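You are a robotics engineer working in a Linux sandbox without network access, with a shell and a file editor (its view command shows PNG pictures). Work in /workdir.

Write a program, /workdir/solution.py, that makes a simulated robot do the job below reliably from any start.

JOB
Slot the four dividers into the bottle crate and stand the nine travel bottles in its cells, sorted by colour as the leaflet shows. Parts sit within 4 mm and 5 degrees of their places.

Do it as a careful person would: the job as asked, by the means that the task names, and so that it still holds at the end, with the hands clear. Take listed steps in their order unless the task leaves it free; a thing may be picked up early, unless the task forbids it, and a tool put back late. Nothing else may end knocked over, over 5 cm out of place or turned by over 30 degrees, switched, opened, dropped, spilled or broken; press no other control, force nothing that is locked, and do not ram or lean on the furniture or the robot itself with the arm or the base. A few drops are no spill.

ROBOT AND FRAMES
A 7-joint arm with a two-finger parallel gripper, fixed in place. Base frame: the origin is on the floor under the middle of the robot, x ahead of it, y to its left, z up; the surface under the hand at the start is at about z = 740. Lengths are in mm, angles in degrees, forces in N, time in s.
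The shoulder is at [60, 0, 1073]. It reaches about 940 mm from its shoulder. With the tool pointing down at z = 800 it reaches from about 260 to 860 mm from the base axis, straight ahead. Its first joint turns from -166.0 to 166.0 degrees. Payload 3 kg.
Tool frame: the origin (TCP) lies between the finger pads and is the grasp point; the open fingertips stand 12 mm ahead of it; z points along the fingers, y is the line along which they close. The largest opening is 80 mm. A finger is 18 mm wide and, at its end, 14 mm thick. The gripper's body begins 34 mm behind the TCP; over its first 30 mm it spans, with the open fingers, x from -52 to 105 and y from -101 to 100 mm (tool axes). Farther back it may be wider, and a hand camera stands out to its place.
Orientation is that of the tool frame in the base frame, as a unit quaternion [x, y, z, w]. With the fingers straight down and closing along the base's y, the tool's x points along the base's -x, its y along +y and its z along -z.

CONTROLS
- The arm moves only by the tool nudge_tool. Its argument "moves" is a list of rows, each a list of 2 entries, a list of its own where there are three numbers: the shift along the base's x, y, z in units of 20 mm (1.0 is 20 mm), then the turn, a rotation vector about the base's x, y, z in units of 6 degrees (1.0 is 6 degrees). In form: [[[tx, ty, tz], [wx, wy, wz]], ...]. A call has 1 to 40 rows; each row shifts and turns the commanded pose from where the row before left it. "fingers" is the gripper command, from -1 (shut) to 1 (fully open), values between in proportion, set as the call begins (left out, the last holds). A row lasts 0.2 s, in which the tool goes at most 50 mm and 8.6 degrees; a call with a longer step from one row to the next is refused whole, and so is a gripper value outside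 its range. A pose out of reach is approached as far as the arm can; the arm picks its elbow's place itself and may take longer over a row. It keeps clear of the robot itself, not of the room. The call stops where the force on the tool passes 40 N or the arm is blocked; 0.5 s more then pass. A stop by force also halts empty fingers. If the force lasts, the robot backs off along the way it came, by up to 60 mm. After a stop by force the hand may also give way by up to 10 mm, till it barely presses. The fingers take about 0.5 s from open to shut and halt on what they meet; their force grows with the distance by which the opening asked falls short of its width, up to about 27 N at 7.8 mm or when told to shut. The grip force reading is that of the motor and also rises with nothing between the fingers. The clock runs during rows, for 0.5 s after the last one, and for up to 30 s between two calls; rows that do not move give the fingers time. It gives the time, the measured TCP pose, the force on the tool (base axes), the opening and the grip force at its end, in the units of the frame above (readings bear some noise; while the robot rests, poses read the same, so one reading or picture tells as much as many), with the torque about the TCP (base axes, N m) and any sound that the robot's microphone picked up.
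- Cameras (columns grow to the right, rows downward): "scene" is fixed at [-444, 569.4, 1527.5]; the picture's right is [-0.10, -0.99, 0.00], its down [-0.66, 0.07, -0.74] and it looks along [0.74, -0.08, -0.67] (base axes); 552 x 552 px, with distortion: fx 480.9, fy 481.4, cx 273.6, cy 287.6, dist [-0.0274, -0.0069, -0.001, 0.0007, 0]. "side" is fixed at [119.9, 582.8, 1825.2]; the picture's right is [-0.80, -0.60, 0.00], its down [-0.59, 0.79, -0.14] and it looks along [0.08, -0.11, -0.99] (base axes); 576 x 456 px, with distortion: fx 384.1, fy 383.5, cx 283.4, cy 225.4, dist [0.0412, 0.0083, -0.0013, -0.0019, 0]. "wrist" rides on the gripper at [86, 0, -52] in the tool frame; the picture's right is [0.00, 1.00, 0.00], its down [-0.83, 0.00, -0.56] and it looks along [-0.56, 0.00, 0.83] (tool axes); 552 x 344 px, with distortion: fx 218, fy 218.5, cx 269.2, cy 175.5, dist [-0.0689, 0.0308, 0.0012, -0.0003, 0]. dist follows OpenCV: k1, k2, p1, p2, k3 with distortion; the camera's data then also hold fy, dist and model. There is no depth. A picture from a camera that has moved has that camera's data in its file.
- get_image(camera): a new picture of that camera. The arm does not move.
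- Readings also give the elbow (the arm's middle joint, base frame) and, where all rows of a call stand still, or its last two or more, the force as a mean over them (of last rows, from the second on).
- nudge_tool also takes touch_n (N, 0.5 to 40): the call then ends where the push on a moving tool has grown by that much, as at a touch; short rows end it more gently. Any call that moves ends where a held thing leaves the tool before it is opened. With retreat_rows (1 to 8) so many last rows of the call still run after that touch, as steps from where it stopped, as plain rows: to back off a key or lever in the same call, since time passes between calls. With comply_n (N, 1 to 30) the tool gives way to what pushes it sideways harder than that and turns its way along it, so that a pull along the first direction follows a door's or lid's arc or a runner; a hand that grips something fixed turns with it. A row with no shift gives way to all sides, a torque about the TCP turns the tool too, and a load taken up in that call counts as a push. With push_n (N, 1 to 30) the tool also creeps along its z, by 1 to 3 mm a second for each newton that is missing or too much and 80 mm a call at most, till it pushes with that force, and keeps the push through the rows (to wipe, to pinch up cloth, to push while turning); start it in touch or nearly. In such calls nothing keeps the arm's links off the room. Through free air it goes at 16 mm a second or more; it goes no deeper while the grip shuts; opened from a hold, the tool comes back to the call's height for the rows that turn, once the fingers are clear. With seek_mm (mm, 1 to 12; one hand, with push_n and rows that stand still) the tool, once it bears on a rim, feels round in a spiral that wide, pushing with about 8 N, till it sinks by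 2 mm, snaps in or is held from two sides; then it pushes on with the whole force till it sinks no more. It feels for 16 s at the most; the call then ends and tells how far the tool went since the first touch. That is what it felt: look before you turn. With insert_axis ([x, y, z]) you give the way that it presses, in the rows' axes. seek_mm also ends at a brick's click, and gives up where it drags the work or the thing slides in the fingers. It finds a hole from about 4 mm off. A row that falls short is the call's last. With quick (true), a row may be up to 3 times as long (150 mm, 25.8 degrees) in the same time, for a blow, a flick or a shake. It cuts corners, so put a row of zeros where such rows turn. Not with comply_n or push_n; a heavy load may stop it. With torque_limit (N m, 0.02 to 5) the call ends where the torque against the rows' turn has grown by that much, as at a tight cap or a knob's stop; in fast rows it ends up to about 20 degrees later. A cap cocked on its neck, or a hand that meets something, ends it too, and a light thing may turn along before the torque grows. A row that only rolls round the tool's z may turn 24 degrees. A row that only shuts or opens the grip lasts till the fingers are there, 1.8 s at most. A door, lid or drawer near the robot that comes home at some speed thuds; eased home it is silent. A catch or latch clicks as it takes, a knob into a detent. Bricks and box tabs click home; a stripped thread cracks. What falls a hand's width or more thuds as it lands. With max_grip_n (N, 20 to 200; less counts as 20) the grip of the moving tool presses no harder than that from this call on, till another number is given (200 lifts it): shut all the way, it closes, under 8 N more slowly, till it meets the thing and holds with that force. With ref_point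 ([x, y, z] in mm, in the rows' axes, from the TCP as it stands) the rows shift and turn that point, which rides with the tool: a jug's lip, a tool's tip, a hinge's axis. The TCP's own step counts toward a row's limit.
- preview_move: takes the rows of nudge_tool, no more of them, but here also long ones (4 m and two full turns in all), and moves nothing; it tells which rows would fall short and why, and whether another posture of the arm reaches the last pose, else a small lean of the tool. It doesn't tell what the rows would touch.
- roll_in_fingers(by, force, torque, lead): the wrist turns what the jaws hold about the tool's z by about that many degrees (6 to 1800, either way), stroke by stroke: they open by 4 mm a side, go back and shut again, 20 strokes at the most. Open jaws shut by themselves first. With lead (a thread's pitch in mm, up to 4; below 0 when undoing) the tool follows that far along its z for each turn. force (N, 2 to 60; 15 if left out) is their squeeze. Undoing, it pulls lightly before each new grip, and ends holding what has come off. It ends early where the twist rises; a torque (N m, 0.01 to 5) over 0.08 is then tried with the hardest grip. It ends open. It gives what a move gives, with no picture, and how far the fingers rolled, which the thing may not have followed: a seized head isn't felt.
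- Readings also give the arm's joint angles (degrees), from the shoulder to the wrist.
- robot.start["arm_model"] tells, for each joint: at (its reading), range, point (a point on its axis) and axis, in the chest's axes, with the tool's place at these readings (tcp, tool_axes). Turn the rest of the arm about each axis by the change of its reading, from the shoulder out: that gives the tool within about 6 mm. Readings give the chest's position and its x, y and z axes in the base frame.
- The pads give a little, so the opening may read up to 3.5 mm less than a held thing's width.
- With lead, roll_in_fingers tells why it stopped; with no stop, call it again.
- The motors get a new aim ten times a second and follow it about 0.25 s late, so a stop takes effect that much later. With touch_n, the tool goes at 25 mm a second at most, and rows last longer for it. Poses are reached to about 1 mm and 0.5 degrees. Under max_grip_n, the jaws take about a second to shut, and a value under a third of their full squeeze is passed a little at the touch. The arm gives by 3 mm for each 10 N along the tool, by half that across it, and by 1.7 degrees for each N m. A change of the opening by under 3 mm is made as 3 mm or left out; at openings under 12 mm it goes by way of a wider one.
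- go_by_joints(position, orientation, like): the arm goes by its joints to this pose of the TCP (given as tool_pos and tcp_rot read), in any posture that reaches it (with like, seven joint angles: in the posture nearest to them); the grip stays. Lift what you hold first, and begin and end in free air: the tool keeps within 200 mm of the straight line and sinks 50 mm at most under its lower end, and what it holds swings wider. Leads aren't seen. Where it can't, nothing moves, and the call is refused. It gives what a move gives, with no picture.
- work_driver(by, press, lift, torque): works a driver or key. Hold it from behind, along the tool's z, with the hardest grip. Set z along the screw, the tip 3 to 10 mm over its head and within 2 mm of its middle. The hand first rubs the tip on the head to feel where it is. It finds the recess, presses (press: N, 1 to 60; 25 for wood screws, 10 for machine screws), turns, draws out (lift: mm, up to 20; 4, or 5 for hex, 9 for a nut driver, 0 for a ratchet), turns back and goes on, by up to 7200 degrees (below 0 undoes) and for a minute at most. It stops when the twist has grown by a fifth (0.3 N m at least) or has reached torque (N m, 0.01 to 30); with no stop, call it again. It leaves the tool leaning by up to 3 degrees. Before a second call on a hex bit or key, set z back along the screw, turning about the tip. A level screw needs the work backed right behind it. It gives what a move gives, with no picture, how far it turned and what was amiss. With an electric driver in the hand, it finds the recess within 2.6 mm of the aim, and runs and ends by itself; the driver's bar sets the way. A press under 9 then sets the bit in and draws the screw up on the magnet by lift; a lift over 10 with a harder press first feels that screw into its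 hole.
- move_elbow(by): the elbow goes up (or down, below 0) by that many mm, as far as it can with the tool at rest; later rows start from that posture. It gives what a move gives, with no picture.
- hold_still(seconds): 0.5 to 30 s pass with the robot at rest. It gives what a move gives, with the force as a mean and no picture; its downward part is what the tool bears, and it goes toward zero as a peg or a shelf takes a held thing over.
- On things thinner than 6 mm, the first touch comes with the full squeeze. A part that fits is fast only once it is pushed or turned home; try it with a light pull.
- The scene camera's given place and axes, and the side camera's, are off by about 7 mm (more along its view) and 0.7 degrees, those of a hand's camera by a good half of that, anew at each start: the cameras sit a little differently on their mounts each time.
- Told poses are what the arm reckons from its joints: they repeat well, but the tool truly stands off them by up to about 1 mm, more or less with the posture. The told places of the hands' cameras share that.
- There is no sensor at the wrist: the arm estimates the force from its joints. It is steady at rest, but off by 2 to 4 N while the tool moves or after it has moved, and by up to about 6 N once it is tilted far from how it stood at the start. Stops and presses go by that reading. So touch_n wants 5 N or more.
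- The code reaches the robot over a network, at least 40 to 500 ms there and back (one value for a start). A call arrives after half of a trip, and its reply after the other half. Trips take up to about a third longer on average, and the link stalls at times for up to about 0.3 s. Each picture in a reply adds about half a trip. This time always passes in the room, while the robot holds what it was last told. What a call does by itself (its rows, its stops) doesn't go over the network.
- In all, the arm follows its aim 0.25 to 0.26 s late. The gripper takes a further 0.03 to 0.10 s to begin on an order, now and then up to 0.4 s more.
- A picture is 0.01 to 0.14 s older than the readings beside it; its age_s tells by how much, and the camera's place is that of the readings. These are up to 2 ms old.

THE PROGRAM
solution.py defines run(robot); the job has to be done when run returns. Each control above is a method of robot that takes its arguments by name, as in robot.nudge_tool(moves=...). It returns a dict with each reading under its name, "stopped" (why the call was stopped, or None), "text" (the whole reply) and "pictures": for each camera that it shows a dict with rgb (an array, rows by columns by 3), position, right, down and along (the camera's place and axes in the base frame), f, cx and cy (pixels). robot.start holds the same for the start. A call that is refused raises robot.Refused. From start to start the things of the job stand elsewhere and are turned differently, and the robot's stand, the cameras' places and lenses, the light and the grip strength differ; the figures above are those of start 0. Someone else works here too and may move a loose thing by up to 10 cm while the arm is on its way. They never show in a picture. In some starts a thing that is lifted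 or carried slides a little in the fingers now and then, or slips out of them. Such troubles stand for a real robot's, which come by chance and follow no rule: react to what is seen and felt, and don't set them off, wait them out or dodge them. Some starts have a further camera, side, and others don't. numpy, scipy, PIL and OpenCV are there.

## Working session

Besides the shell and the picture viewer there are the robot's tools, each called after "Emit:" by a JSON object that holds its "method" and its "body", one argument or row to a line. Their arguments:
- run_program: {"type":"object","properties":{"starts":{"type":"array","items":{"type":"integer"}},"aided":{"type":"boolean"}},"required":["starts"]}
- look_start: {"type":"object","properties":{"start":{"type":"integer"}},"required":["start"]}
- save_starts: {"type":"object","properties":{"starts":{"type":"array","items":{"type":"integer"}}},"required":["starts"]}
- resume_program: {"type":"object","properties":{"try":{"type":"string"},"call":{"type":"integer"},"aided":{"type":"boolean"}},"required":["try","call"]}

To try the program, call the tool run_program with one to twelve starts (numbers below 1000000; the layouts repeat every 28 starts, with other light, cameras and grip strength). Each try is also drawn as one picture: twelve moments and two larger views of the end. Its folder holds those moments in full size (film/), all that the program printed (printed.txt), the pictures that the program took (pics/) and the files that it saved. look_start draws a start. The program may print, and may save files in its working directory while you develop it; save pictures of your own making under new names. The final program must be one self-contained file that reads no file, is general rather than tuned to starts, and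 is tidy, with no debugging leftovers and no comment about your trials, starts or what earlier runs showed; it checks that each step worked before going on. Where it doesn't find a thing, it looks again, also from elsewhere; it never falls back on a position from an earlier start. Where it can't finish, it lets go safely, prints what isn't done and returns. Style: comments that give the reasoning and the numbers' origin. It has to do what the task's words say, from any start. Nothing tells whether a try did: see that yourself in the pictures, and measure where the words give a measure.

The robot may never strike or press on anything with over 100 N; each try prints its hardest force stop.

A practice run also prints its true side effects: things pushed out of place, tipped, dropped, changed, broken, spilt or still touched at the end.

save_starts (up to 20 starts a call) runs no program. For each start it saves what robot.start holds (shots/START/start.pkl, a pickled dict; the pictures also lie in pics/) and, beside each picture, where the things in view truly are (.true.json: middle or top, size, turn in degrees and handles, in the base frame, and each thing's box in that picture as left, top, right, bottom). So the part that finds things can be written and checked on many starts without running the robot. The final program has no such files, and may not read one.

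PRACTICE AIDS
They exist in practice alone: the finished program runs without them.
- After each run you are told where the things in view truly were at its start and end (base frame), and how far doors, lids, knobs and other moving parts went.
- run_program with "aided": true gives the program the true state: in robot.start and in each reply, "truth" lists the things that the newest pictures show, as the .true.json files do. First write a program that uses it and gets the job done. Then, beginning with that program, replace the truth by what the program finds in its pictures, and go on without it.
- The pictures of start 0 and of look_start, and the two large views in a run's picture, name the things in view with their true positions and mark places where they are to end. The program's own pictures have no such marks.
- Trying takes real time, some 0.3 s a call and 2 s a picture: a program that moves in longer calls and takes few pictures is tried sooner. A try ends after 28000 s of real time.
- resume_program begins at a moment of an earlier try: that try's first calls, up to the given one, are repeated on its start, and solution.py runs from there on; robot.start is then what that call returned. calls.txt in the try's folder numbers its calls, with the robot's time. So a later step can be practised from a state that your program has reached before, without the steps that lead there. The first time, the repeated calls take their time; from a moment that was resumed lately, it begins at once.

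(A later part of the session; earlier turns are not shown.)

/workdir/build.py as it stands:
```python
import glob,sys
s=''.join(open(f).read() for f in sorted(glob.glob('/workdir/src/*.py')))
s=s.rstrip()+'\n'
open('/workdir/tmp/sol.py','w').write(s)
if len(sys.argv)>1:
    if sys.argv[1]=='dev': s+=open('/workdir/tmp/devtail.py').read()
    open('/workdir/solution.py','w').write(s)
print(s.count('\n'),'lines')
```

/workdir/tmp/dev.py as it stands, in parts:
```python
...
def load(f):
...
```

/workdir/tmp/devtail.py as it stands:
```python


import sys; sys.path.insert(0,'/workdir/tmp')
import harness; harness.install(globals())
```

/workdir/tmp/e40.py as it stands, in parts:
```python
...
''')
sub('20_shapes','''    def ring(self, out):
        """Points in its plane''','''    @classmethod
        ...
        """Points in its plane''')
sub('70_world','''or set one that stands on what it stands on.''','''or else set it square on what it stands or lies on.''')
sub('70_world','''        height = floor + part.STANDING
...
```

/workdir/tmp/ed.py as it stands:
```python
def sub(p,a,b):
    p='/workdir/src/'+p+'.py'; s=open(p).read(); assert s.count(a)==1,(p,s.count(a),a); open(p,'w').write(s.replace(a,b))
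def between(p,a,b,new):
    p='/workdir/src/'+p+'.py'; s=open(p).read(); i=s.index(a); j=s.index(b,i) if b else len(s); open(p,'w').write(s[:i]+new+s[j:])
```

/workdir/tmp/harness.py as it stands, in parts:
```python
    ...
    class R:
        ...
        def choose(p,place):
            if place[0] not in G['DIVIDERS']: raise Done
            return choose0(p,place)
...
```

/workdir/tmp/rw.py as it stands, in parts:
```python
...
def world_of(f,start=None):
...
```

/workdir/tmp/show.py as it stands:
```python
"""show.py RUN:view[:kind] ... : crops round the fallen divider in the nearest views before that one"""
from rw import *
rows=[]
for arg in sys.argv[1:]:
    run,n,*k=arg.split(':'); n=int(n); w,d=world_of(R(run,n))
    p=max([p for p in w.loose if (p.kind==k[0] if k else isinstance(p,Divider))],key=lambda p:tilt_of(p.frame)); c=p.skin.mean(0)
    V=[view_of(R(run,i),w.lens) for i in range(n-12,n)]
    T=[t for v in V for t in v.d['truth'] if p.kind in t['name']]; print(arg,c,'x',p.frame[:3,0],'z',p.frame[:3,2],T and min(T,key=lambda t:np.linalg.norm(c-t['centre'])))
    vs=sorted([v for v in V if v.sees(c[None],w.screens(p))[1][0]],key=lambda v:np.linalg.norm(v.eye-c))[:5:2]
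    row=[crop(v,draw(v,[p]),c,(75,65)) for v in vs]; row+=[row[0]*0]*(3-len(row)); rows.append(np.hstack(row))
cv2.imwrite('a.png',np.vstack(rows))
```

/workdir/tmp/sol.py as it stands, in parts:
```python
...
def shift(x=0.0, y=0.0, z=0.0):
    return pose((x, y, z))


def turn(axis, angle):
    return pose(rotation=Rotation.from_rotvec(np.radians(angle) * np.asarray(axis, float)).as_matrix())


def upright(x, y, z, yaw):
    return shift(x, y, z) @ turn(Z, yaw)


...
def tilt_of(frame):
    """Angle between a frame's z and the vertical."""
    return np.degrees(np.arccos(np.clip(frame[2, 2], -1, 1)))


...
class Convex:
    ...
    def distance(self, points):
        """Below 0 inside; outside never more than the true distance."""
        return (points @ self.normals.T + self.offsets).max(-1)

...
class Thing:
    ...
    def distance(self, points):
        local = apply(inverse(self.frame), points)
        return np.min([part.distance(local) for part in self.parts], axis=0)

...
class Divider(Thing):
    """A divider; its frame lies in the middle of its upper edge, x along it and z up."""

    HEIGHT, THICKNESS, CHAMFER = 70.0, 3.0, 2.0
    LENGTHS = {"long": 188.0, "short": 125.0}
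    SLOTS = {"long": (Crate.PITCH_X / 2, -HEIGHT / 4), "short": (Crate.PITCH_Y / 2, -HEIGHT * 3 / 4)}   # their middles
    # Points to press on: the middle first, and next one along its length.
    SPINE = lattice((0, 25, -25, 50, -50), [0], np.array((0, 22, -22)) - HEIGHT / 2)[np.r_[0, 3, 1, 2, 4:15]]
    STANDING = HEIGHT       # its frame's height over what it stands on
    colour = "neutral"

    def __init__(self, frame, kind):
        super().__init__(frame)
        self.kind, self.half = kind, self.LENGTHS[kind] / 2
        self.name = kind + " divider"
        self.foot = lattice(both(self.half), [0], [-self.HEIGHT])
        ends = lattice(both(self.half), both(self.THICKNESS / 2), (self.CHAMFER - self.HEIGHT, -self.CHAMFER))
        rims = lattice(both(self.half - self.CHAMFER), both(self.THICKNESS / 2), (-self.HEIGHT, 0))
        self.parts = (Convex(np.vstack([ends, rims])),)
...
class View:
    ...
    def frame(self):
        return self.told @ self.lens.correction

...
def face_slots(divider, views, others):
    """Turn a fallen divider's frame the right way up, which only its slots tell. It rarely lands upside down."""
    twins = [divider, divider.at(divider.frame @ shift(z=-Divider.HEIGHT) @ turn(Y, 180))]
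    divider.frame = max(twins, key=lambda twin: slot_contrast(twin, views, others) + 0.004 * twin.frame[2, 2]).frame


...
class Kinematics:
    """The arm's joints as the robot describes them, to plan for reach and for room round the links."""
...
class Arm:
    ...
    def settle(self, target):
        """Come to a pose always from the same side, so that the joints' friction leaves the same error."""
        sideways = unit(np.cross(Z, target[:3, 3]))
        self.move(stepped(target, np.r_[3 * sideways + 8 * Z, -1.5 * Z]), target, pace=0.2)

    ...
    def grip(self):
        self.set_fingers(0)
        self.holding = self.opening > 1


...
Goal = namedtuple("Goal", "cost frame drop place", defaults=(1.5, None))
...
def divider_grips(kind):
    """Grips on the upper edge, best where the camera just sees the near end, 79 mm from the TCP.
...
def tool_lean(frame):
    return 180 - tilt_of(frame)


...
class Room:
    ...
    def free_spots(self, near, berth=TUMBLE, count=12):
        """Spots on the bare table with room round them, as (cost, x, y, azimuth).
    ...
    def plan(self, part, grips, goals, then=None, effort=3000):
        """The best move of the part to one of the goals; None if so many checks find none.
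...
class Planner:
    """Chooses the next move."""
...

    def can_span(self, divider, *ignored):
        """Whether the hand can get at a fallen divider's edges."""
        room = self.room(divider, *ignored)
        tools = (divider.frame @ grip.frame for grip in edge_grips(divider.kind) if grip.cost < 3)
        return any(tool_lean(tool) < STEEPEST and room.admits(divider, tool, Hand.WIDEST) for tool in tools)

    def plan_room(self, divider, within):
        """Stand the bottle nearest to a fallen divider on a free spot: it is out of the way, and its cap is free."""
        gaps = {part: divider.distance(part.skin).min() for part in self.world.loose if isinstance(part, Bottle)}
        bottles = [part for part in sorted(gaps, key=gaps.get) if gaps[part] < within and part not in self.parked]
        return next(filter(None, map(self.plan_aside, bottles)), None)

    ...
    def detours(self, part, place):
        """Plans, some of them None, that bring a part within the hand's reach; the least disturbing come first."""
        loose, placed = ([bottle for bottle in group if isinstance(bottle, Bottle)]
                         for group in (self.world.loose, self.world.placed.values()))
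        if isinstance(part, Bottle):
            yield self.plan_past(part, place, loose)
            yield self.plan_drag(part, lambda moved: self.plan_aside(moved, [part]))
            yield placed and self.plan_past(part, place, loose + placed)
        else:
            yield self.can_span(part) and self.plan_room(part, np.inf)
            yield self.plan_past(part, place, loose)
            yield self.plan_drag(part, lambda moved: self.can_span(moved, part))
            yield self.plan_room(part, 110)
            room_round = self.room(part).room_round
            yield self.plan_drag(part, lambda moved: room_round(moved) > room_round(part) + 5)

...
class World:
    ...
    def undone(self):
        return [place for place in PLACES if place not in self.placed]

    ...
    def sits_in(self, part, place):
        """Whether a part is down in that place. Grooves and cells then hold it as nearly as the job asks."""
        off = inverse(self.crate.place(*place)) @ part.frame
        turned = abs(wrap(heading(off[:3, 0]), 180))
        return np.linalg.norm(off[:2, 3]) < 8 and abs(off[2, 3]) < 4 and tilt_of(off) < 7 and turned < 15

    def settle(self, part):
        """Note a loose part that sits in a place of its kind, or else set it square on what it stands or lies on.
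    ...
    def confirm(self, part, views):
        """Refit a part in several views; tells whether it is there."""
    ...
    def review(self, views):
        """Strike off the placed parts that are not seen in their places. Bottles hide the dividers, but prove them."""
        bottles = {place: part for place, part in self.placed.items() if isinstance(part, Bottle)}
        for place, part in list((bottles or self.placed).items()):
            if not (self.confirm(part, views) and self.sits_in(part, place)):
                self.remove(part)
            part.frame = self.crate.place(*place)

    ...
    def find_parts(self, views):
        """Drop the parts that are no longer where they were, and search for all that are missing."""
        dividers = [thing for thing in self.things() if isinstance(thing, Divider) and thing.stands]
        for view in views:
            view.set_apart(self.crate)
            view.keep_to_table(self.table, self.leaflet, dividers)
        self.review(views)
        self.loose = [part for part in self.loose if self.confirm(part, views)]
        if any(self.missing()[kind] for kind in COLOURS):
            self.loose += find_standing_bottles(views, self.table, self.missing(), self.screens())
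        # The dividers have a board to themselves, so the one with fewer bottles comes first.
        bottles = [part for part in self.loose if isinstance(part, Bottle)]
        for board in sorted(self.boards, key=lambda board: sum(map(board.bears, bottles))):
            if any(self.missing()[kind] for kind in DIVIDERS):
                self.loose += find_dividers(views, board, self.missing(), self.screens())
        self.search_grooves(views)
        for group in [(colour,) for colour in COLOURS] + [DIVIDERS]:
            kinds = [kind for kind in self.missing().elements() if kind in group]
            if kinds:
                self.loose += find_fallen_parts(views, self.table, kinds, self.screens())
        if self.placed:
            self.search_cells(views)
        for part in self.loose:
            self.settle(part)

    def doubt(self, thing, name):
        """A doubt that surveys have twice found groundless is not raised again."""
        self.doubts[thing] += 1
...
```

View /workdir/tmp/a.png

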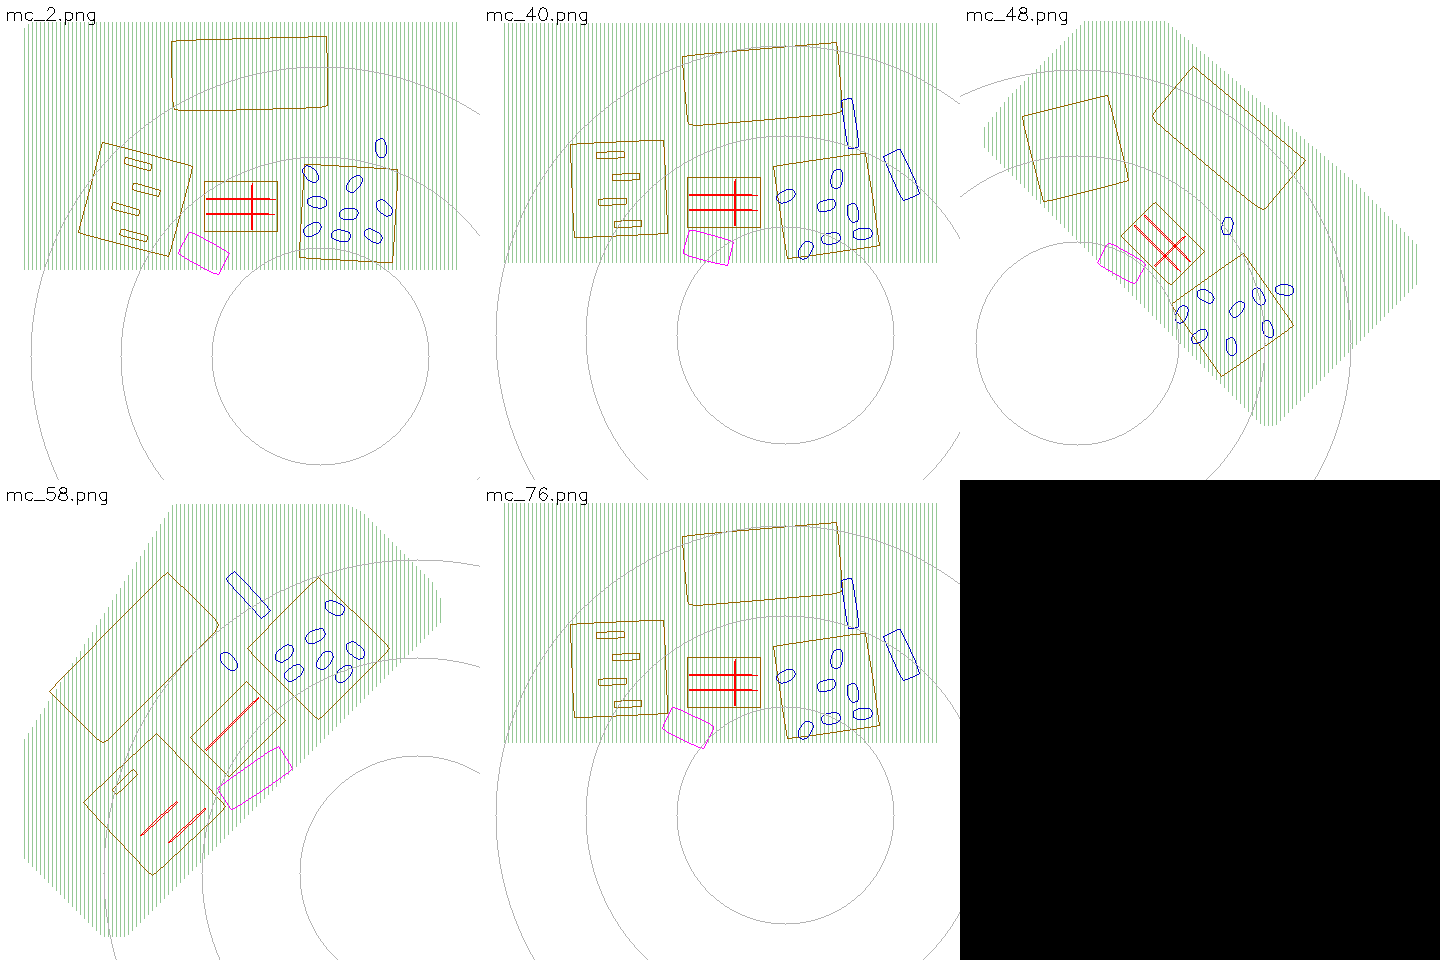

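```bash
cd /workdir && echo "dict(which=[1,4,6],f=[0.25,0.5,0.75],low=30)" > tmp/INJECT && python3 build.py dev
```

```text
2420 lines
```

Emit:
{"method": "run_program", "body": {
  "starts": [459,464,470,453,466,475],
  "aided": true
}}

```text
start 459: the program ran to its end; ended at 397 s after 221 calls; force stops 0; side effects: none; picture: runs/029_start459/film.png
truly, at the start (base frame, mm): long divider middle [818.0, -79.0, 783.0], turned -148.0 degrees; short divider middle [751.0, 28.0, 783.0], turned -148.0 degrees; long divider middle [751.0, -48.0, 783.0], turned -148.0 degrees; short divider middle [684.0, 60.0, 783.0], turned -148.0 degrees; pink travel bottle middle [296.0, -487.0, 814.0], turned -155.0 degrees; pink travel bottle middle [305.0, -344.0, 814.0], turned 150.0 degrees; pink travel bottle middle [301.0, -595.0, 814.0], turned 51.0 degrees; teal travel bottle middle [397.0, -471.0, 814.0], turned -139.0 degrees; teal travel bottle middle [208.0, -532.0, 814.0], turned -143.0 degrees; teal travel bottle middle [235.0, -449.0, 814.0], turned -97.0 degrees; orange travel bottle middle [171.0, -416.0, 814.0], turned -34.0 degrees; orange travel bottle middle [335.0, -534.0, 814.0], turned -144.0 degrees; orange travel bottle middle [331.0, -407.0, 814.0], turned -144.0 degrees; parts board middle [270.0, -470.0, 744.0], turned -134.0 degrees; bottle crate middle [491.0, -251.0, 767.0], turned -135.0 degrees
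truly, at the end (base frame, mm): long divider middle [621.0, -233.0, 773.0], turned 85.0 degrees; short divider middle [750.0, 29.0, 783.0], turned -148.0 degrees; long divider middle [506.0, -266.0, 784.0], turned 45.0 degrees; short divider middle [684.0, 60.0, 783.0], turned -148.0 degrees; pink travel bottle middle [296.0, -487.0, 814.0], turned -155.0 degrees; pink travel bottle middle [305.0, -344.0, 814.0], turned 150.0 degrees; pink travel bottle middle [301.0, -595.0, 814.0], turned 51.0 degrees; teal travel bottle middle [397.0, -471.0, 814.0], turned -139.0 degrees; teal travel bottle middle [208.0, -532.0, 814.0], turned -143.0 degrees; teal travel bottle middle [235.0, -449.0, 814.0], turned -97.0 degrees; orange travel bottle middle [171.0, -416.0, 814.0], turned -34.0 degrees; orange travel bottle middle [335.0, -534.0, 814.0], turned -144.0 degrees; orange travel bottle middle [331.0, -407.0, 814.0], turned -144.0 degrees; parts board middle [750.0, -9.0, 751.0], turned -148.0 degrees; bottle crate middle [491.0, -251.0, 767.0], turned -135.0 degrees

start 464: the program ran to its end; ended at 1325 s after 694 calls; force stops 2, the hardest at 40 N; side effects: none; picture: runs/029_start464/film.png
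truly, at the start (base frame, mm): long divider middle [72.0, 816.0, 783.0], turned -28.0 degrees; short divider middle [14.0, 704.0, 783.0], turned -28.0 degrees; long divider middle [79.0, 743.0, 783.0], turned -28.0 degrees; short divider middle [21.0, 630.0, 783.0], turned -28.0 degrees; pink travel bottle middle [491.0, 251.0, 814.0], turned -39.0 degrees; pink travel bottle middle [374.0, 282.0, 814.0], turned 155.0 degrees; pink travel bottle middle [705.0, 321.0, 755.0], turned -39.0 degrees; teal travel bottle middle [488.0, 566.0, 755.0], turned -46.0 degrees; teal travel bottle middle [595.0, 228.0, 814.0], turned -97.0 degrees; teal travel bottle middle [440.0, 205.0, 814.0], turned 151.0 degrees; orange travel bottle middle [506.0, 155.0, 814.0], turned -14.0 degrees; orange travel bottle middle [628.0, 461.0, 755.0], turned -51.0 degrees; orange travel bottle middle [381.0, 384.0, 797.0], turned -132.0 degrees; parts board middle [491.0, 251.0, 744.0], turned -45.0 degrees; bottle crate middle [286.0, 456.0, 767.0], turned -45.0 degrees
truly, at the end (base frame, mm): long divider middle [272.0, 442.0, 784.0], turned -45.0 degrees; short divider middle [264.0, 478.0, 784.0], turned -135.0 degrees; long divider middle [300.0, 471.0, 784.0], turned -45.0 degrees; short divider middle [308.0, 435.0, 784.0], turned 45.0 degrees; pink travel bottle middle [491.0, 251.0, 814.0], turned -39.0 degrees; pink travel bottle middle [374.0, 282.0, 814.0], turned 155.0 degrees; pink travel bottle middle [705.0, 321.0, 755.0], turned -39.0 degrees; teal travel bottle middle [479.0, 521.0, 806.0], turned 6.0 degrees; teal travel bottle middle [595.0, 228.0, 814.0], turned -97.0 degrees; teal travel bottle middle [440.0, 205.0, 814.0], turned 151.0 degrees; orange travel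 bottle middle [506.0, 155.0, 814.0], turned -14.0 degrees; orange travel bottle middle [628.0, 461.0, 755.0], turned -51.0 degrees; orange travel bottle middle [359.0, 620.0, 806.0], turned -71.0 degrees; bottle crate middle [286.0, 456.0, 767.0], turned -45.0 degrees; parts board middle [492.0, 251.0, 744.0], turned -45.0 degrees; leaflet middle [483.0, 770.0, 873.0], turned -34.0 degrees

start 470: the program ran to its end; ended at 1099 s after 618 calls; force stops 0; side effects: none; picture: runs/029_start470/film.png
truly, at the start (base frame, mm): long divider middle [684.0, 512.0, 783.0], turned -69.0 degrees; short divider middle [566.0, 466.0, 783.0], turned -69.0 degrees; long divider middle [641.0, 452.0, 783.0], turned -69.0 degrees; short divider middle [523.0, 406.0, 783.0], turned -69.0 degrees; pink travel bottle middle [559.0, -101.0, 814.0], turned 121.0 degrees; pink travel bottle middle [460.0, -26.0, 814.0], turned 92.0 degrees; pink travel bottle middle [732.0, -216.0, 806.0], turned 104.0 degrees; teal travel bottle middle [721.0, 78.0, 755.0], turned 2.0 degrees; teal travel bottle middle [621.0, -187.0, 814.0], turned 31.0 degrees; teal travel bottle middle [465.0, -124.0, 814.0], turned 151.0 degrees; orange travel bottle middle [456.0, -220.0, 814.0], turned 135.0 degrees; orange travel bottle middle [637.0, -114.0, 814.0], turned 137.0 degrees; orange travel bottle middle [524.0, -6.0, 814.0], turned -8.0 degrees; bottle crate middle [575.0, 170.0, 767.0], turned -90.0 degrees; parts board middle [603.0, 459.0, 751.0], turned -69.0 degrees
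truly, at the end (base frame, mm): long divider middle [555.0, 170.0, 784.0], turned -90.0 degrees; short divider middle [575.0, 140.0, 784.0], turned -180.0 degrees; long divider middle [595.0, 170.0, 784.0], turned 90.0 degrees; short divider middle [575.0, 201.0, 784.0], turned -180.0 degrees; pink travel bottle middle [563.0, -100.0, 814.0], turned 120.0 degrees; pink travel bottle middle [465.0, -24.0, 814.0], turned 90.0 degrees; pink travel bottle middle [732.0, -216.0, 806.0], turned 104.0 degrees; teal travel bottle middle [821.0, -99.0, 806.0], turned -143.0 degrees; teal travel bottle middle [626.0, -187.0, 814.0], turned 29.0 degrees; teal travel bottle middle [469.0, -121.0, 814.0], turned 151.0 degrees; orange travel bottle middle [458.0, -217.0, 814.0], turned 135.0 degrees; orange travel bottle middle [645.0, -114.0, 814.0], turned 136.0 degrees; orange travel bottle middle [533.0, -5.0, 814.0], turned -19.0 degrees; bottle crate middle [575.0, 170.0, 767.0], turned -90.0 degrees; parts board middle [577.0, -117.0, 744.0], turned -91.0 degrees; leaflet middle [921.0, 233.0, 873.0], turned -90.0 degrees

start 453: the program ran to its end; ended at 1222 s after 578 calls; force stops 0; side effects: none; picture: runs/029_start453/film.png
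truly, at the start (base frame, mm): long divider middle [142.0, 797.0, 783.0], turned -28.0 degrees; short divider middle [83.0, 685.0, 783.0], turned -28.0 degrees; long divider middle [149.0, 724.0, 783.0], turned -28.0 degrees; short divider middle [90.0, 612.0, 783.0], turned -28.0 degrees; pink travel bottle middle [527.0, 286.0, 814.0], turned -39.0 degrees; pink travel bottle middle [373.0, 267.0, 814.0], turned -106.0 degrees; pink travel bottle middle [659.0, 327.0, 814.0], turned -166.0 degrees; teal travel bottle middle [511.0, 448.0, 814.0], turned 92.0 degrees; teal travel bottle middle [590.0, 264.0, 814.0], turned -129.0 degrees; teal travel bottle middle [460.0, 276.0, 814.0], turned 134.0 degrees; orange travel bottle middle [524.0, 159.0, 814.0], turned -47.0 degrees; orange travel bottle middle [679.0, 432.0, 755.0], turned -52.0 degrees; orange travel bottle middle [441.0, 376.0, 814.0], turned -94.0 degrees; parts board middle [527.0, 286.0, 744.0], turned -45.0 degrees; bottle crate middle [322.0, 491.0, 767.0], turned -45.0 degrees
truly, at the end (base frame, mm): long divider middle [308.0, 477.0, 784.0], turned -45.0 degrees; short divider middle [300.0, 512.0, 784.0], turned -135.0 degrees; long divider middle [336.0, 505.0, 784.0], turned 135.0 degrees; short divider middle [344.0, 470.0, 784.0], turned -135.0 degrees; pink travel bottle middle [640.0, 100.0, 806.0], turned -170.0 degrees; pink travel bottle middle [374.0, 268.0, 814.0], turned -106.0 degrees; pink travel bottle middle [659.0, 327.0, 814.0], turned -166.0 degrees; teal travel bottle middle [511.0, 449.0, 814.0], turned 92.0 degrees; teal travel bottle middle [591.0, 264.0, 814.0], turned -129.0 degrees; teal travel bottle middle [660.0, 179.0, 806.0], turned 18.0 degrees;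 orange travel bottle middle [524.0, 159.0, 814.0], turned -47.0 degrees; orange travel bottle middle [679.0, 432.0, 755.0], turned -52.0 degrees; orange travel bottle middle [479.0, 582.0, 806.0], turned -126.0 degrees; bottle crate middle [322.0, 491.0, 767.0], turned -45.0 degrees; parts board middle [527.0, 287.0, 744.0], turned -45.0 degrees

start 466: the program ran to its end; ended at 1413 s after 674 calls; force stops 0; side effects: none; picture: runs/029_start466/film.png
truly, at the start (base frame, mm): long divider middle [153.0, 788.0, 783.0], turned -43.0 degrees; short divider middle [67.0, 695.0, 783.0], turned -43.0 degrees; long divider middle [140.0, 715.0, 783.0], turned -43.0 degrees; short divider middle [54.0, 623.0, 783.0], turned -43.0 degrees; pink travel bottle middle [485.0, 313.0, 814.0], turned -42.0 degrees; pink travel bottle middle [249.0, 361.0, 755.0], turned 34.0 degrees; pink travel bottle middle [575.0, 452.0, 806.0], turned 149.0 degrees; teal travel bottle middle [464.0, 575.0, 755.0], turned -126.0 degrees; teal travel bottle middle [544.0, 247.0, 814.0], turned -57.0 degrees; teal travel bottle middle [447.0, 262.0, 814.0], turned 142.0 degrees; orange travel bottle middle [501.0, 187.0, 814.0], turned 30.0 degrees; orange travel bottle middle [574.0, 335.0, 814.0], turned -141.0 degrees; orange travel bottle middle [426.0, 378.0, 814.0], turned -57.0 degrees; parts board middle [485.0, 313.0, 744.0], turned -48.0 degrees; bottle crate middle [286.0, 527.0, 767.0], turned -45.0 degrees; leaflet middle [475.0, 790.0, 873.0], turned -45.0 degrees
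truly, at the end (base frame, mm): long divider middle [300.0, 542.0, 784.0], turned 135.0 degrees; short divider middle [349.0, 545.0, 820.0], turned -123.0 degrees; long divider middle [272.0, 514.0, 784.0], turned -45.0 degrees; short divider middle [308.0, 505.0, 784.0], turned -135.0 degrees; pink travel bottle middle [485.0, 313.0, 814.0], turned -42.0 degrees; pink travel bottle middle [599.0, 119.0, 755.0], turned 133.0 degrees; pink travel bottle middle [575.0, 452.0, 806.0], turned 149.0 degrees; teal travel bottle middle [722.0, 399.0, 755.0], turned 2.0 degrees; teal travel bottle middle [544.0, 247.0, 814.0], turned -57.0 degrees; teal travel bottle middle [447.0, 262.0, 814.0], turned 142.0 degrees; orange travel bottle middle [501.0, 187.0, 814.0], turned 30.0 degrees; orange travel bottle middle [574.0, 335.0, 814.0], turned -141.0 degrees; orange travel bottle middle [426.0, 378.0, 814.0], turned -57.0 degrees; parts board middle [485.0, 313.0, 744.0], turned -48.0 degrees

start 475: the program ran to its end; ended at 724 s after 391 calls; force stops 0; side effects: none; picture: runs/029_start475/film.png
truly, at the start (base frame, mm): long divider middle [647.0, 614.0, 783.0], turned -83.0 degrees; short divider middle [522.0, 599.0, 783.0], turned -83.0 degrees; long divider middle [591.0, 567.0, 783.0], turned -83.0 degrees; short divider middle [465.0, 552.0, 783.0], turned -83.0 degrees; pink travel bottle middle [534.0, -61.0, 814.0], turned -82.0 degrees; pink travel bottle middle [439.0, 23.0, 814.0], turned -82.0 degrees; pink travel bottle middle [629.0, -166.0, 814.0], turned -171.0 degrees; teal travel bottle middle [580.0, 65.0, 814.0], turned -79.0 degrees; teal travel bottle middle [537.0, -149.0, 814.0], turned -97.0 degrees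; teal travel bottle middle [417.0, -40.0, 814.0], turned 1.0 degrees; orange travel bottle middle [475.0, -168.0, 814.0], turned 135.0 degrees; orange travel bottle middle [617.0, -74.0, 814.0], turned 35.0 degrees; orange travel bottle middle [530.0, 27.0, 814.0], turned -97.0 degrees; parts board middle [534.0, -61.0, 744.0], turned -88.0 degrees; bottle crate middle [525.0, 220.0, 767.0], turned -90.0 degrees
truly, at the end (base frame, mm): long divider middle [545.0, 220.0, 784.0], turned -90.0 degrees; short divider middle [524.0, 250.0, 784.0], turned 180.0 degrees; long divider middle [505.0, 220.0, 784.0], turned -90.0 degrees; short divider middle [525.0, 190.0, 784.0], turned -180.0 degrees; pink travel bottle middle [536.0, -63.0, 814.0], turned -83.0 degrees; pink travel bottle middle [441.0, 23.0, 814.0], turned -83.0 degrees; pink travel bottle middle [628.0, -169.0, 814.0], turned -172.0 degrees; teal travel bottle middle [780.0, -182.0, 806.0], turned -103.0 degrees; teal travel bottle middle [537.0, -151.0, 814.0], turned -98.0 degrees; teal travel bottle middle [419.0, -39.0, 814.0], turned 0.0 degrees; orange travel bottle middle [474.0, -168.0, 814.0], turned 135.0 degrees; orange travel bottle middle [618.0, -77.0, 814.0], turned 34.0 degrees; orange travel bottle middle [533.0, 25.0, 814.0], turned -98.0 degrees; bottle crate middle [525.0, 220.0, 767.0], turned -90.0 degrees; leaflet middle [835.0, 305.0, 873.0], turned -93.0 degrees; parts board middle [535.0, -63.0, 744.0], turned -89.0 degrees
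```

```bash
cd /workdir && python3 tmp/sm.py 029 2>&1 | cut -c1-260
```

```text
029_start453 <v17 o90> l1 
     c58[INJECT 0.50] <v31 o91long56> l~(t56) 
     c95[the fingers did not find the long divider.] <v45 o91long71> l_E(t71) ! 
     c134[the fingers missed the long divider.] <v59 o91long90> l_E(t89) ! l1 l-1(t89) s1 
     c259[INJECT 0.25] <v95 o91short87> s1 slid(c300 -7,-0,r0,-0) s_E(t86) ! 
     c330[the fingers missed the short divider.] <v118 o91short87> s_E(t87) ! 
     c369[the fingers missed the short divider.] <v132 o91short90> s_E(t89) ! s-1(t89) 
     c432[INJECT 0.25] <v151 o91short90> p* o* t* s_E(t89) ! s-1(t90) 
     c578[Not in place: pink bottle, pink bottle, pink bottle, teal bottle, teal] END 730s 
029_start459 <v17> l1 
     c58[INJECT 0.75] <v31 long159> l1 ! NOMOVE <v54 long158> NOMOVE <v66 long158> NOMOVE <v78 long158> NOMOVE <v90 long158> 
     c221[Not in place: long divider, short divider, short divider, pink bottle,] END 246s 
029_start464 <v20 p90t91o91o43> t_(t91) t_(t90) t_(t90) t_(t90) t_(t90) o*(t42) t*(t90) l1 
     c214[INJECT 0.25] <v72 p90o91long91> l1 l_E(t91) l-1(t88) s1 
     c354[INJECT 0.75] <v116 p90o91> s1 s-1 
     c430[INJECT 0.50] <v142 p90o91short90> s~(t89) ! <v159 p89o91short90> s_E(t89) ! 
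     c520!! stopped in row 6: the held thing left the tool [] 
     c520[SLIP.] <v176 p90o91short90> s~(t89) ! <v193 p90o91short90> s_E(t89) ! 
     c607!! stopped in row 1: the force on the tool passed it 
     c608[the fingers missed the short divider.] <v210 p90o91short90> s_E(t89) 
     c650!! stopped in row 1: the force on the tool passed it s-1(t89) 
     c694[Not in place: pink bottle, pink bottle, pink bottle, teal bottle, teal] END 842s 
029_start466 <v17 p91t91> p_(t91) t_(t91) l1 
     c99[INJECT 0.75] <v41 p91t92long21> l1(t20) l-1 s1 
     c208[INJECT 0.50] <v77 p91t92short90> s1 s_E(t89) s-1(t90) 
     c307[INJECT 0.75] <v131{'long': 1, 'short': 1} p91t91short90> NOMOVE <v167{'long': 1, 'short': 1} p92t91short90> NOMOVE <v203{'long': 1, 'short': 1} p91t91short90> NOMOVE <v239{'long': 1, 'short': 1} p91t91short90> NOMOVE <v275{'long': 1, 'short': 1} p91t
     c674[Not in place: long divider, short divider, short divider, pink bottle,] END 1958s 
029_start470 <v20 t91> t_(t90) t*(t89) l1 
     c109[INJECT 0.25] <v47 long64> l1 l_E(t64) 
     c177[the long divider GONE.] <v72 long94> l_E(t93) ! l-1(t90) s1 
     c287[INJECT 0.25] <v105 short97> s1 s_E(t97) s-1(t89) 
     c391[INJECT 0.50] <v138 short81> s_E(t81) ! 
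     c437[the fingers missed the short divider.] <v155 short87> s_E(t86) s~(t89) ! ! <v174 short90> s~(t89) ! <v191 short90> s_E(t89) ! s-1(t90) ! 
     c618[Not in place: pink bottle, pink bottle, pink bottle, teal bottle, teal] END 717s 
029_start475 <v17> l1 
     c58[INJECT 0.50] <v31 long91> l1 l_E(t90) l-1(t90) s1 
     c179[INJECT 0.50] <v67 short90> s1 s_E(t89) ! s-1(t89) 
     c281[INJECT 0.50] <v96 t36short93> t*(t36) s_E(t93) ! s-1(t90) 
     c391[Not in place: pink bottle, pink bottle, pink bottle, teal bottle, teal] END 409s 
```

```bash
cd /workdir && awk '/c29[0-9]|c3[0-9][0-9]/' runs/029_start453/trace.txt | grep -v "crate@" | sed -n 8,40p | cut -c1-200; echo; awk '/ c(5[0-9][0-9]|6[0-5][0-9]) /' runs/029_start464/trace.txt | grep -v "crate@" | cut -c1-220
```

```text
 367  622 c306    held v99 0.99/1 d [ 0.2 -0.2  0.  -0.  -0.  -0.1] short@[343.1 468.6 860.3] tilt0.1 err[-1.  -1.1  0.3] yaw0.2 ttilt0
 370  626 c308    held v100 1.00/1 d [ 0.6  0.1  0.1  0.  -0.   0.1] short@[343.1 467.9 787.1] tilt0.3 err[-2.2 -0.8  0.1] yaw0.2 ttilt0
 374  635 c314    fit v102 0.95 d [ 1.3 -0.   1.6  0.  -0.3  0.1] short@[344.8 469.7 785.5] tilt0.3 err[ 0.3 -0.8  1.5] yaw0.3 ttilt0
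 376  640 c317    fit v103 0.98 d [-1.1  0.7 -1.9 -0.4  0.1 -0.2] short@[343.7 469.2 783.6] tilt0.4 err[-0.8 -0.4 -0.4] yaw0.1 ttilt0
 379  640 c317 MOVE ('short', -1) short [120. 615. 762.] tilt 86 grip [  0.  16. -35.] w 70 open 80 lean 7/0 -> None [525. 123. 884.] tilt 89 d1
 382  650 c321    fit v104 1.00 d [ 4.8  0.1  5.  -0.2  1.   0.1] short@[144.9 632.8 759.7] tilt86.8 err[0.5 1.7 1. ] yaw0.4 ttilt88
 382  650 c321    fit v104 1.00 d [ 0.  -0.2 -0.1 -0.1  0.  -0. ] short@[144.9 632.9 759.5] tilt86.8 err[0.5 1.5 1. ] yaw0.4 ttilt88
 386  662 c324    fit v105 0.98 d [ 0.3 -1.7 -0.6 -0.1  0.2 -0.1] short@[145.2 633.2 757.8] tilt86.8 err[ 0.7 -0.1  0.4] yaw0.5 ttilt88
 386  662 c324    fit v105 0.98 d [-0.1 -0.4  0.   0.1  0.  -0.1] short@[145.1 633.3 757.5] tilt86.9 err[ 0.6 -0.4  0.4] yaw0.5 ttilt88
 387  668 c327    ! nudge_tool stopped in row 1: TOUCH [] [147.4, 632.5, 772.8] [-0.3, -0.4, 1.7] [-0.24, -0.16, 0.03] 80.0
 389  671 c329    grip 0.0 [-2.3  0.4 10.1]
 389  673 c330 PRINT Looking again: the fingers missed the short divider.
 389  673 c330 survey from v106
 422  705 c356 surveyed to v118 {} [19. 41. 63. 85.] table 739.8 boards 2 True [('orange', 91), ('short', 87)]
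 428  705 c356 MOVE ('short', -1) short [149. 639. 761.] tilt 87 grip [  0.  16. -35.] w 70 open 80 lean 7/0 -> None [525. 123. 884.] tilt 89 d1
 433  727 c360    fit v118 1.00 d [ 0.3 -0.1 -0.1 -0.  -0.1 -0. ] short@[172.4 665.4 758.8] tilt87.1 err[1.1 2.  1. ] yaw0.4 ttilt88
 433  727 c360    fit v118 1.00 d [-0.  -0.1 -0.  -0.1 -0.  -0. ] short@[172.4 665.5 758.7] tilt87.0 err[1.1 1.8 1. ] yaw0.4 ttilt88
 436  739 c363    fit v119 0.98 d [-0.4 -1.2 -0.5 -0.1  0.2 -0.1] short@[172.2 666.1 757.6] tilt87.0 err[0.6 0.7 0.6] yaw0.5 ttilt88
 436  739 c363    fit v119 0.98 d [-0.2 -0.3 -0.   0.   0.  -0.1] short@[172.1 666.3 757.3] tilt87.0 err[0.5 0.3 0.5] yaw0.5 ttilt88
 438  745 c366    ! nudge_tool stopped in row 1: TOUCH [] [174.3, 664.9, 773.2] [-0.2, 1.7, 1.8] [-0.31, -0.25, 0.09] 80.0
 440  748 c368    grip 0.0 [-0.1  3.3  8.1]
 440  750 c369 PRINT Looking again: the fingers missed the short divider.
 440  750 c369 survey from v120
 466  783 c395 surveyed to v132 {} [19. 41. 63. 85.] table 739.8 boards 2 True [('orange', 91), ('short', 90)]
 471  783 c395 MOVE ('short', -1) short [194. 661. 749.] tilt 89 grip [  0.  16. -35.] w 70 open 80 lean 0/0 -> None [525. 123. 884.] tilt 89 d1
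 476  806 c399    fit v132 1.00 d [-0.2  0.  -0.8 -0.  -0.1 -0. ] short@[211.9 691.8 749.3] tilt90.0 err[0.5 0.3 1.1] yaw0.3 ttilt90
 476  806 c399    fit v132 1.00 d [ 0.  0. -0. -0.  0. -0.] short@[211.9 691.8 749.3] tilt89.9 err[0.5 0.3 1.1] yaw0.3 ttilt90

 578  913 c506 surveyed to v159 {} [10. 32. 54. 76. 98.] table 739.4 boards 2 True [('pink', 89), ('orange', 91), ('short', 90)]
 593  913 c506 MOVE ('short', -1) short [242. 623. 741.] tilt 89 grip [  0.  16. -35.] w 70 open 80 lean 0/0 -> None [324. 620. 875.] tilt 89 d1
 601  942 c510    fit v159 0.98 d [-1.1 -0.  -1.1 -0.  -0.2 -0. ] short@[207.8 634.2 740.9] tilt90.0 err[-0.8 -0.1  0.1] yaw0.5 ttilt90
 601  942 c510    fit v159 0.98 d [-0. -0. -0. -0.  0. -0.] short@[207.8 634.2 740.8] tilt90.0 err[-0.8 -0.2  0.1] yaw0.5 ttilt90
 605  954 c513    fit v160 0.98 d [-0.2  0.1 -0.1 -0.   0.   0.2] short@[208.2 634.1 741.1] tilt90.0 err[-0.8  0.1  0.5] yaw0.5 ttilt90
 605  954 c513    fit v160 0.98 d [-0.1 -0.2  0.  -0.   0.   0. ] short@[208.2 634.  740.9] tilt90.0 err[-0.9 -0.1  0.5] yaw0.5 ttilt90
 607  959 c516    ! nudge_tool stopped in row 1: TOUCH [] [209.0, 634.2, 752.4] [-0.1, 0.9, 1.9] [0.01, 0.0, 0.02] 80.0
 608  962 c518    grip 68.9 [-0.1  2.1  7.3]
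 609  964 c519    shortcut None
 610  966 c520    ! nudge_tool stopped in row 6: the held thing left the tool [] [208.6, 635.0, 972.3] [1.9, 1.8, -1.7] [0.03, 0.18, 0.14] 0.0
 610  966 c520 PRINT Looking again: the part slipped out of the fingers.
 610  966 c520 survey from v161
 649 1004 c552 surveyed to v176 {} [10. 32. 54. 76. 98.] table 739.4 boards 2 True [('pink', 90), ('orange', 91), ('short', 90)]
 668 1004 c552 MOVE ('short', -1) short [232. 622. 741.] tilt 89 grip [ -0.  14. -35.] w 0 open 0 lean 0/0 -> None [257. 665. 741.] tilt 89 d0
 677 1040 c556    fit v176 1.00 d [ 0.2 -0.  -0.   0.  -0.1  0. ] short@[199.6 634.1 740.9] tilt90.0 err[ 0.3 -0.1  0.6] yaw0.4 ttilt90
 677 1040 c556    fit v176 1.00 d [ 0. -0.  0.  0.  0.  0.] short@[199.6 634.1 740.9] tilt90.1 err[ 0.3 -0.1  0.6] yaw0.4 ttilt90
 681 1052 c559    fit v177 0.99 d [ 0.1  0.3 -0.2  0.1  0.   0. ] short@[200.  634.3 741.2] tilt90.1 err[0.6 0.3 0.8] yaw0.5 ttilt90
 681 1052 c559    fit v177 0.98 d [ 0.1 -0.   0.   0.  -0.   0. ] short@[200.  634.4 741.2] tilt90.1 err[0.7 0.2 0.8] yaw0.5 ttilt90
 683 1058 c562    ! nudge_tool stopped in row 1: TOUCH [] [200.9, 634.6, 755.3] [0.3, 0.9, 2.4] [-0.11, 0.02, 0.15] 0.0
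 684 1060 c563 survey from v178
 714 1095 c595 surveyed to v193 {} [10. 32. 54. 76. 98.] table 739.4 boards 2 True [('pink', 90), ('orange', 91), ('short', 90)]
 724 1095 c595 MOVE ('short', -1) short [250. 653. 741.] tilt 89 grip [-49.  15. -35.] w 70 open 79 lean 15/16 -> None [329. 638. 875.] tilt 89 d1
 731 1127 c599    fit v193 0.96 d [-1.  -0.1 -0.9 -0.  -0.3  0. ] short@[215.9 664.9 740.8] tilt90.0 err[-0.1 -0.2 -0.1] yaw-0.4 ttilt90
 731 1127 c599    fit v193 0.96 d [-0.  -0.1 -0.  -0.   0.   0. ] short@[215.9 664.9 740.7] tilt89.9 err[-0.2 -0.3 -0.1] yaw-0.4 ttilt90
 735 1139 c602    fit v194 0.97 d [ 0.1  0.  -0.1  0.   0.1 -0.1] short@[216.4 665.  741. ] tilt90.0 err[ 0.1 -0.   0.3] yaw-0.3 ttilt90
 735 1139 c602    fit v194 0.98 d [ 0.  -0.1  0.   0.   0.  -0. ] short@[216.4 665.  740.9] tilt90.0 err[ 0.1 -0.1  0.4] yaw-0.3 ttilt90
 736 1144 c605    ! nudge_tool stopped in row 1: TOUCH [] [199.5, 617.9, 754.4] [0.6, 1.3, 1.3] [-0.12, 0.08, 0.17] 79.8
 737 1146 c607    ! nudge_tool stopped in row 1: the force on the tool passed its limit at 40 N (the readings are from after the stop) [] [199.7, 618.1, 754.4] [0.8, 2.1, 0.4] [-0.13, 0.02, 0.09] 78.8
 737 1146 c607    grip 78.8 [0.8 2.1 0.4]
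 737 1148 c608 PRINT Looking again: the fingers missed the short divider.
 737 1148 c608 survey from v195
 771 1186 c640 surveyed to v210 {} [10. 32. 54. 76. 98.] table 739.4 boards 2 True [('pink', 90), ('orange', 91), ('short', 90)]
 781 1186 c640 MOVE ('short', -1) short [250. 653. 741.] tilt 89 grip [-40.  16. -35.] w 70 open 79 lean 0/0 -> None [324. 620. 875.] tilt 89 d1
 790 1220 c644    fit v210 1.00 d [-0.4 -0.  -0.6 -0.  -0.2 -0. ] short@[216.8 665.  740.9] tilt90.0 err[-0.1 -0.1 -0.2] yaw0.2 ttilt90
 790 1220 c644    fit v210 1.00 d [-0. -0. -0. -0.  0. -0.] short@[216.7 665.  740.8] tilt89.9 err[-0.1 -0.2 -0.2] yaw0.2 ttilt90
 793 1231 c647    fit v211 0.98 d [-0.1  0.1 -0.  -0.1  0.  -0. ] short@[217.2 665.  741. ] tilt89.9 err[ 0.1 -0.   0.2] yaw0.3 ttilt90
 793 1231 c647    fit v211 0.97 d [ 0.1 -0.1  0.  -0.   0.  -0.1] short@[217.2 665.1 740.8] tilt89.9 err[ 0.1 -0.2  0.2] yaw0.3 ttilt90
 795 1237 c650    ! nudge_tool stopped in row 1: the force on the tool passed its limit at 40 N (the readings are from after the stop) [] [204.5, 627.1, 752.4] [-0.7, 1.6, -0.4] [0.06, 0.01, 0.26] 79.0
 796 1240 c652    grip 68.9 [-1.3  0.9  7.2]
 797 1242 c653    shortcut None
```

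```bash
cd /workdir/tmp && python3 show.py 029_start459:54:long 029_start466:131:short; grep -v "   fit\|held" ../runs/029_start466/trace.txt | grep -A8 "INJECT 0.75" | tail -9 | cut -c1-200
```

```text
029_start459:54:long [ 623.87 -231.7   770.2 ] x [-0.09 -1.   -0.  ] z [ 0.37 -0.03 -0.93] {'name': 'long divider', 'centre': [621.0, -233.0, 773.0], 'size': [188.0, 3.0, 70.0], 'yaw': 85.0, 'tilt': 160, 'foot_top_z': [740.0, 807.0]}
029_start466:131:short [347.57 544.37 820.4 ] x [-0.55 -0.84  0.  ] z [-0.84  0.55 -0.01] {'name': 'short divider', 'centre': [349.0, 545.0, 820.0], 'size': [125.0, 3.0, 70.0], 'yaw': -123.0, 'tilt': 90, 'foot_top_z': [819.0, 822.0]}
 354  591 c307 PRINT INJECT 0.75
 354  592 c308 PRINT Looking again: injected.
 354  592 c308 survey from v95
 702  729 c382 surveyed to v131 {'long': 1, 'short': 1} [27. 49. 71. 93.] table 739.6 boards 2 True [('pink', 91), ('teal', 91), ('short', 90)]
 702  729 c382 NOMOVE ('long', 1)
 702  729 c382 PRINT Looking again: no way was found to fetch a long part.
 702  729 c382 survey from v131
1038  900 c455 surveyed to v167 {'long': 1, 'short': 1} [27. 49. 71. 93.] table 739.6 boards 2 True [('pink', 92), ('teal', 91), ('short', 90)]
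1038  900 c455 NOMOVE ('long', 1)
```

View /workdir/tmp/a.png

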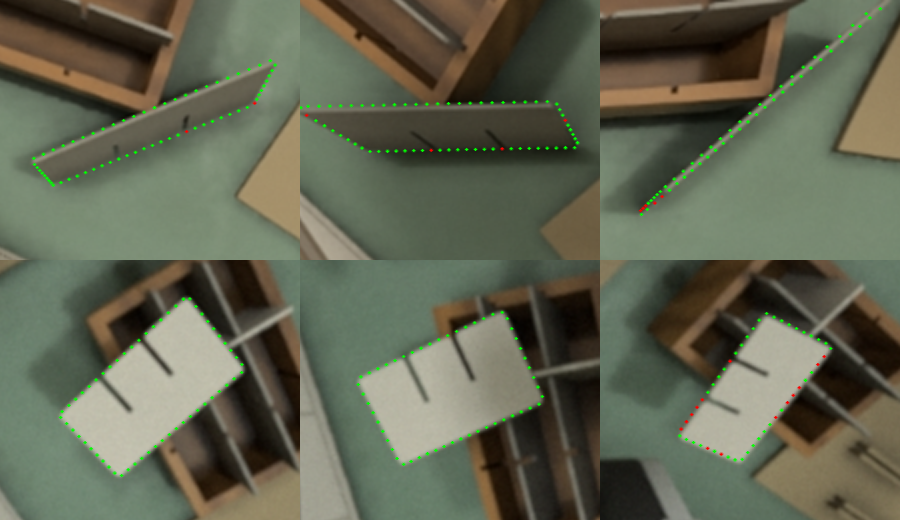

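```bash
cd /workdir && cat > tmp/e41.py <<'E'
from ed import *
sub('70_world','''        """Strike off the placed parts that are not seen in their places. Bottles hide the dividers, but prove them."""
        bottles = {place: part for place, part in self.placed.items() if isinstance(part, Bottle)}
        for place, part in list((bottles or self.placed).items()):
            if not (self.confirm(part, views) and self.sits_in(part, place)):
''','''        """Strike off the placed parts that are not seen in their places, unless a fallen part lies over them.

        Bottles hide the dividers, but prove them.
        """
        bottles = {place: part for place, part in self.placed.items() if isinstance(part, Bottle)}
        for place, part in list((bottles or self.placed).items()):
            covered = any(other.distance(part.skin).min() < 10 for other in self.loose if not other.stands)
            if not (covered or self.confirm(part, views) and self.sits_in(part, place)):
''')
sub('70_world','''        self.review(views)
        self.loose = [part''','''        self.loose = [part''')
sub('70_world','''        for part in self.loose:
            self.settle(part)

    def doubt''','''        for part in self.loose:
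            self.settle(part)
        self.review(views)

    def doubt''')
sub('60_plan','''    def can_span(self''','''    def plan_topple(self, divider):
        """Take a divider that leans upside down by its lower edge, and let it go aslant on a free spot to fall flat."""
        room, flip = self.room(divider), Divider.FLIP
        grips = [grip._replace(frame=flip @ grip.frame, held=flip @ grip.held) for grip in divider_grips(divider.kind)]
        goals = [Goal(cost, upright(x, y, room.table.height + 3, azimuth + yaw) @ turn(X, 140))
                 for cost, x, y, azimuth in room.free_spots(divider.position) for yaw in range(0, 360, 45)]
        return room.plan(divider, grips, goals)

    def can_span(self''')
sub('60_plan','''            yield self.can_span(part) and self.plan_room(part, np.inf)
''','''            yield tilt_of(part.frame) > 120 and self.plan_topple(part)
            yield self.can_span(part) and self.plan_room(part, np.inf)
''')
sub('20_shapes','''    STANDING = HEIGHT       # its frame's height over what it stands on
''','''    STANDING = HEIGHT       # its frame's height over what it stands on
    FLIP = shift(z=-HEIGHT) @ turn(Y, 180)      # upside down within the same outline
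''')
sub('40_find','divider.frame @ shift(z=-Divider.HEIGHT) @ turn(Y, 180))]','divider.frame @ Divider.FLIP)]')
E
cd tmp && python3 e41.py && cd .. && python3 build.py dev && awk 'length>120' src/*.py; cd tmp; python3 - <<'E'
from rw import *
w,d=world_of(R('029_start459',54)); st=pickle.load(open('/workdir/shots/11/start.pkl','rb')); P=Planner(Kinematics(st),w)
t=time.time(); m=P.choose(w.undone()[0]); print(m and (m.part.kind,m.cost,m.grip.cost,m.goal.frame,tool_lean(m.part.frame@m.grip.frame),tool_lean(m.goal.frame@m.grip.held)),time.time()-t)
E
grep -n "INJECT" ../runs/029_start459/trace.txt ../runs/029_start466/trace.txt; sed -n 1,30p harness.py
```

```text
2434 lines
('long', np.float64(11.150844469722285), np.float64(12.0), array([[   0.94,   -0.25,   -0.21,  740.  ],
       [  -0.33,   -0.72,   -0.61, -240.  ],
       [   0.  ,    0.64,   -0.77,  742.2 ],
       [   0.  ,    0.  ,    0.  ,    1.  ]]), np.float64(16.06250825108856), np.float64(40.0)) 4.955843687057495
../runs/029_start459/trace.txt:9:  67  110 c58 PRINT INJECT 0.75
../runs/029_start466/trace.txt:25: 150  223 c99 PRINT INJECT 0.75
../runs/029_start466/trace.txt:91: 254  412 c208 PRINT INJECT 0.50
../runs/029_start466/trace.txt:137: 354  591 c307 PRINT INJECT 0.75
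"""dev instrumentation: logs to trace.txt, saves views"""
import time,pickle,traceback,numpy as np,cv2,os
np.set_printoptions(precision=2,suppress=True,linewidth=200)
def install(G):
    Job,Arm,World,Scout,Planner=G['Job'],G['Arm'],G['World'],G['Scout'],G['Planner']; S=dict(t0=time.time(),truth=[],n=0,t=0,job=None,views=[],call=0)
    out=open('trace.txt','w')
    def log(*a): print('%4d %4d c%d'%(time.time()-S['t0'],S['t'],S['call']),*a,file=out,flush=True)
    G['log']=log
    def err(th):
        D=isinstance(th,G['Divider']); name='crate' if isinstance(th,G['Crate']) else getattr(th,'kind',None)
        c=G['apply'](th.frame,(0,0,-35 if D else 27 if name=='crate' else 0))
        T=[t for t in S['truth'] if name and name in t['name']]
        s='%s@%s tilt%.1f'%(name,c.round(1),G['tilt_of'](th.frame))
        if T:
            t=min(T,key=lambda t:np.linalg.norm(c-t['centre']))
            s+=' err%s yaw%.1f ttilt%s'%(((c-t['centre'])@th.frame[:3,:3]).round(1),G['wrap'](G['heading'](th.frame[:3,0])-t['yaw'],180),t['tilt'])
        return s
    class R:
        def __init__(s,r): s.r=r; s.start=r.start; s.Refused=r.Refused
        def __getattr__(s,k):
            f=getattr(s.r,k)
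            def g(**kw):
                S['call']+=1
                try: x=f(**kw)
                except s.r.Refused as e: log('   ! refused',k,str(e)[:80],{a:np.round(b,2) for a,b in kw.items() if a!='moves'},S.get('joints')); raise
                S['t']=x.get('t',S['t']); S['joints']=x.get('joint angles')
                if k=='get_image': S['truth']=x.get('truth',[]); S['pic']=x['pictures']['wrist']
                elif x.get('stopped') or any('reach' in kk or 'sound' in kk for kk in x): log('   !',k,(x.get('stopped') or '').replace('the force on the tool changed by as much as was asked','TOUCH').split(';')[0],[ (kk,x[kk]) for kk in x if 'reach' in kk or 'sound' in kk],x['tool_pos'],x['wrist_force'],x['ft_torque'],x['finger_gap'])
                return x
            return g
```

```bash
cd /workdir && echo "dict(which=(),f=[0.5],low=0)" > tmp/INJECT && python3 build.py dev && sed -n 57,61p runs/029_start459/calls.txt | cut -c1-150;  sed -n 306,310p runs/029_start466/calls.txt | cut -c1-150
```

```text
2434 lines
57 106.3 s nudge_tool
58 110.0 s go_by_joints
59 111.7 s nudge_tool
60 112.7 s nudge_tool
61 114.6 s nudge_tool
306 587.0 s nudge_tool
307 591.0 s go_by_joints
308 592.5 s nudge_tool
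309 593.3 s nudge_tool
310 595.0 s nudge_tool
```

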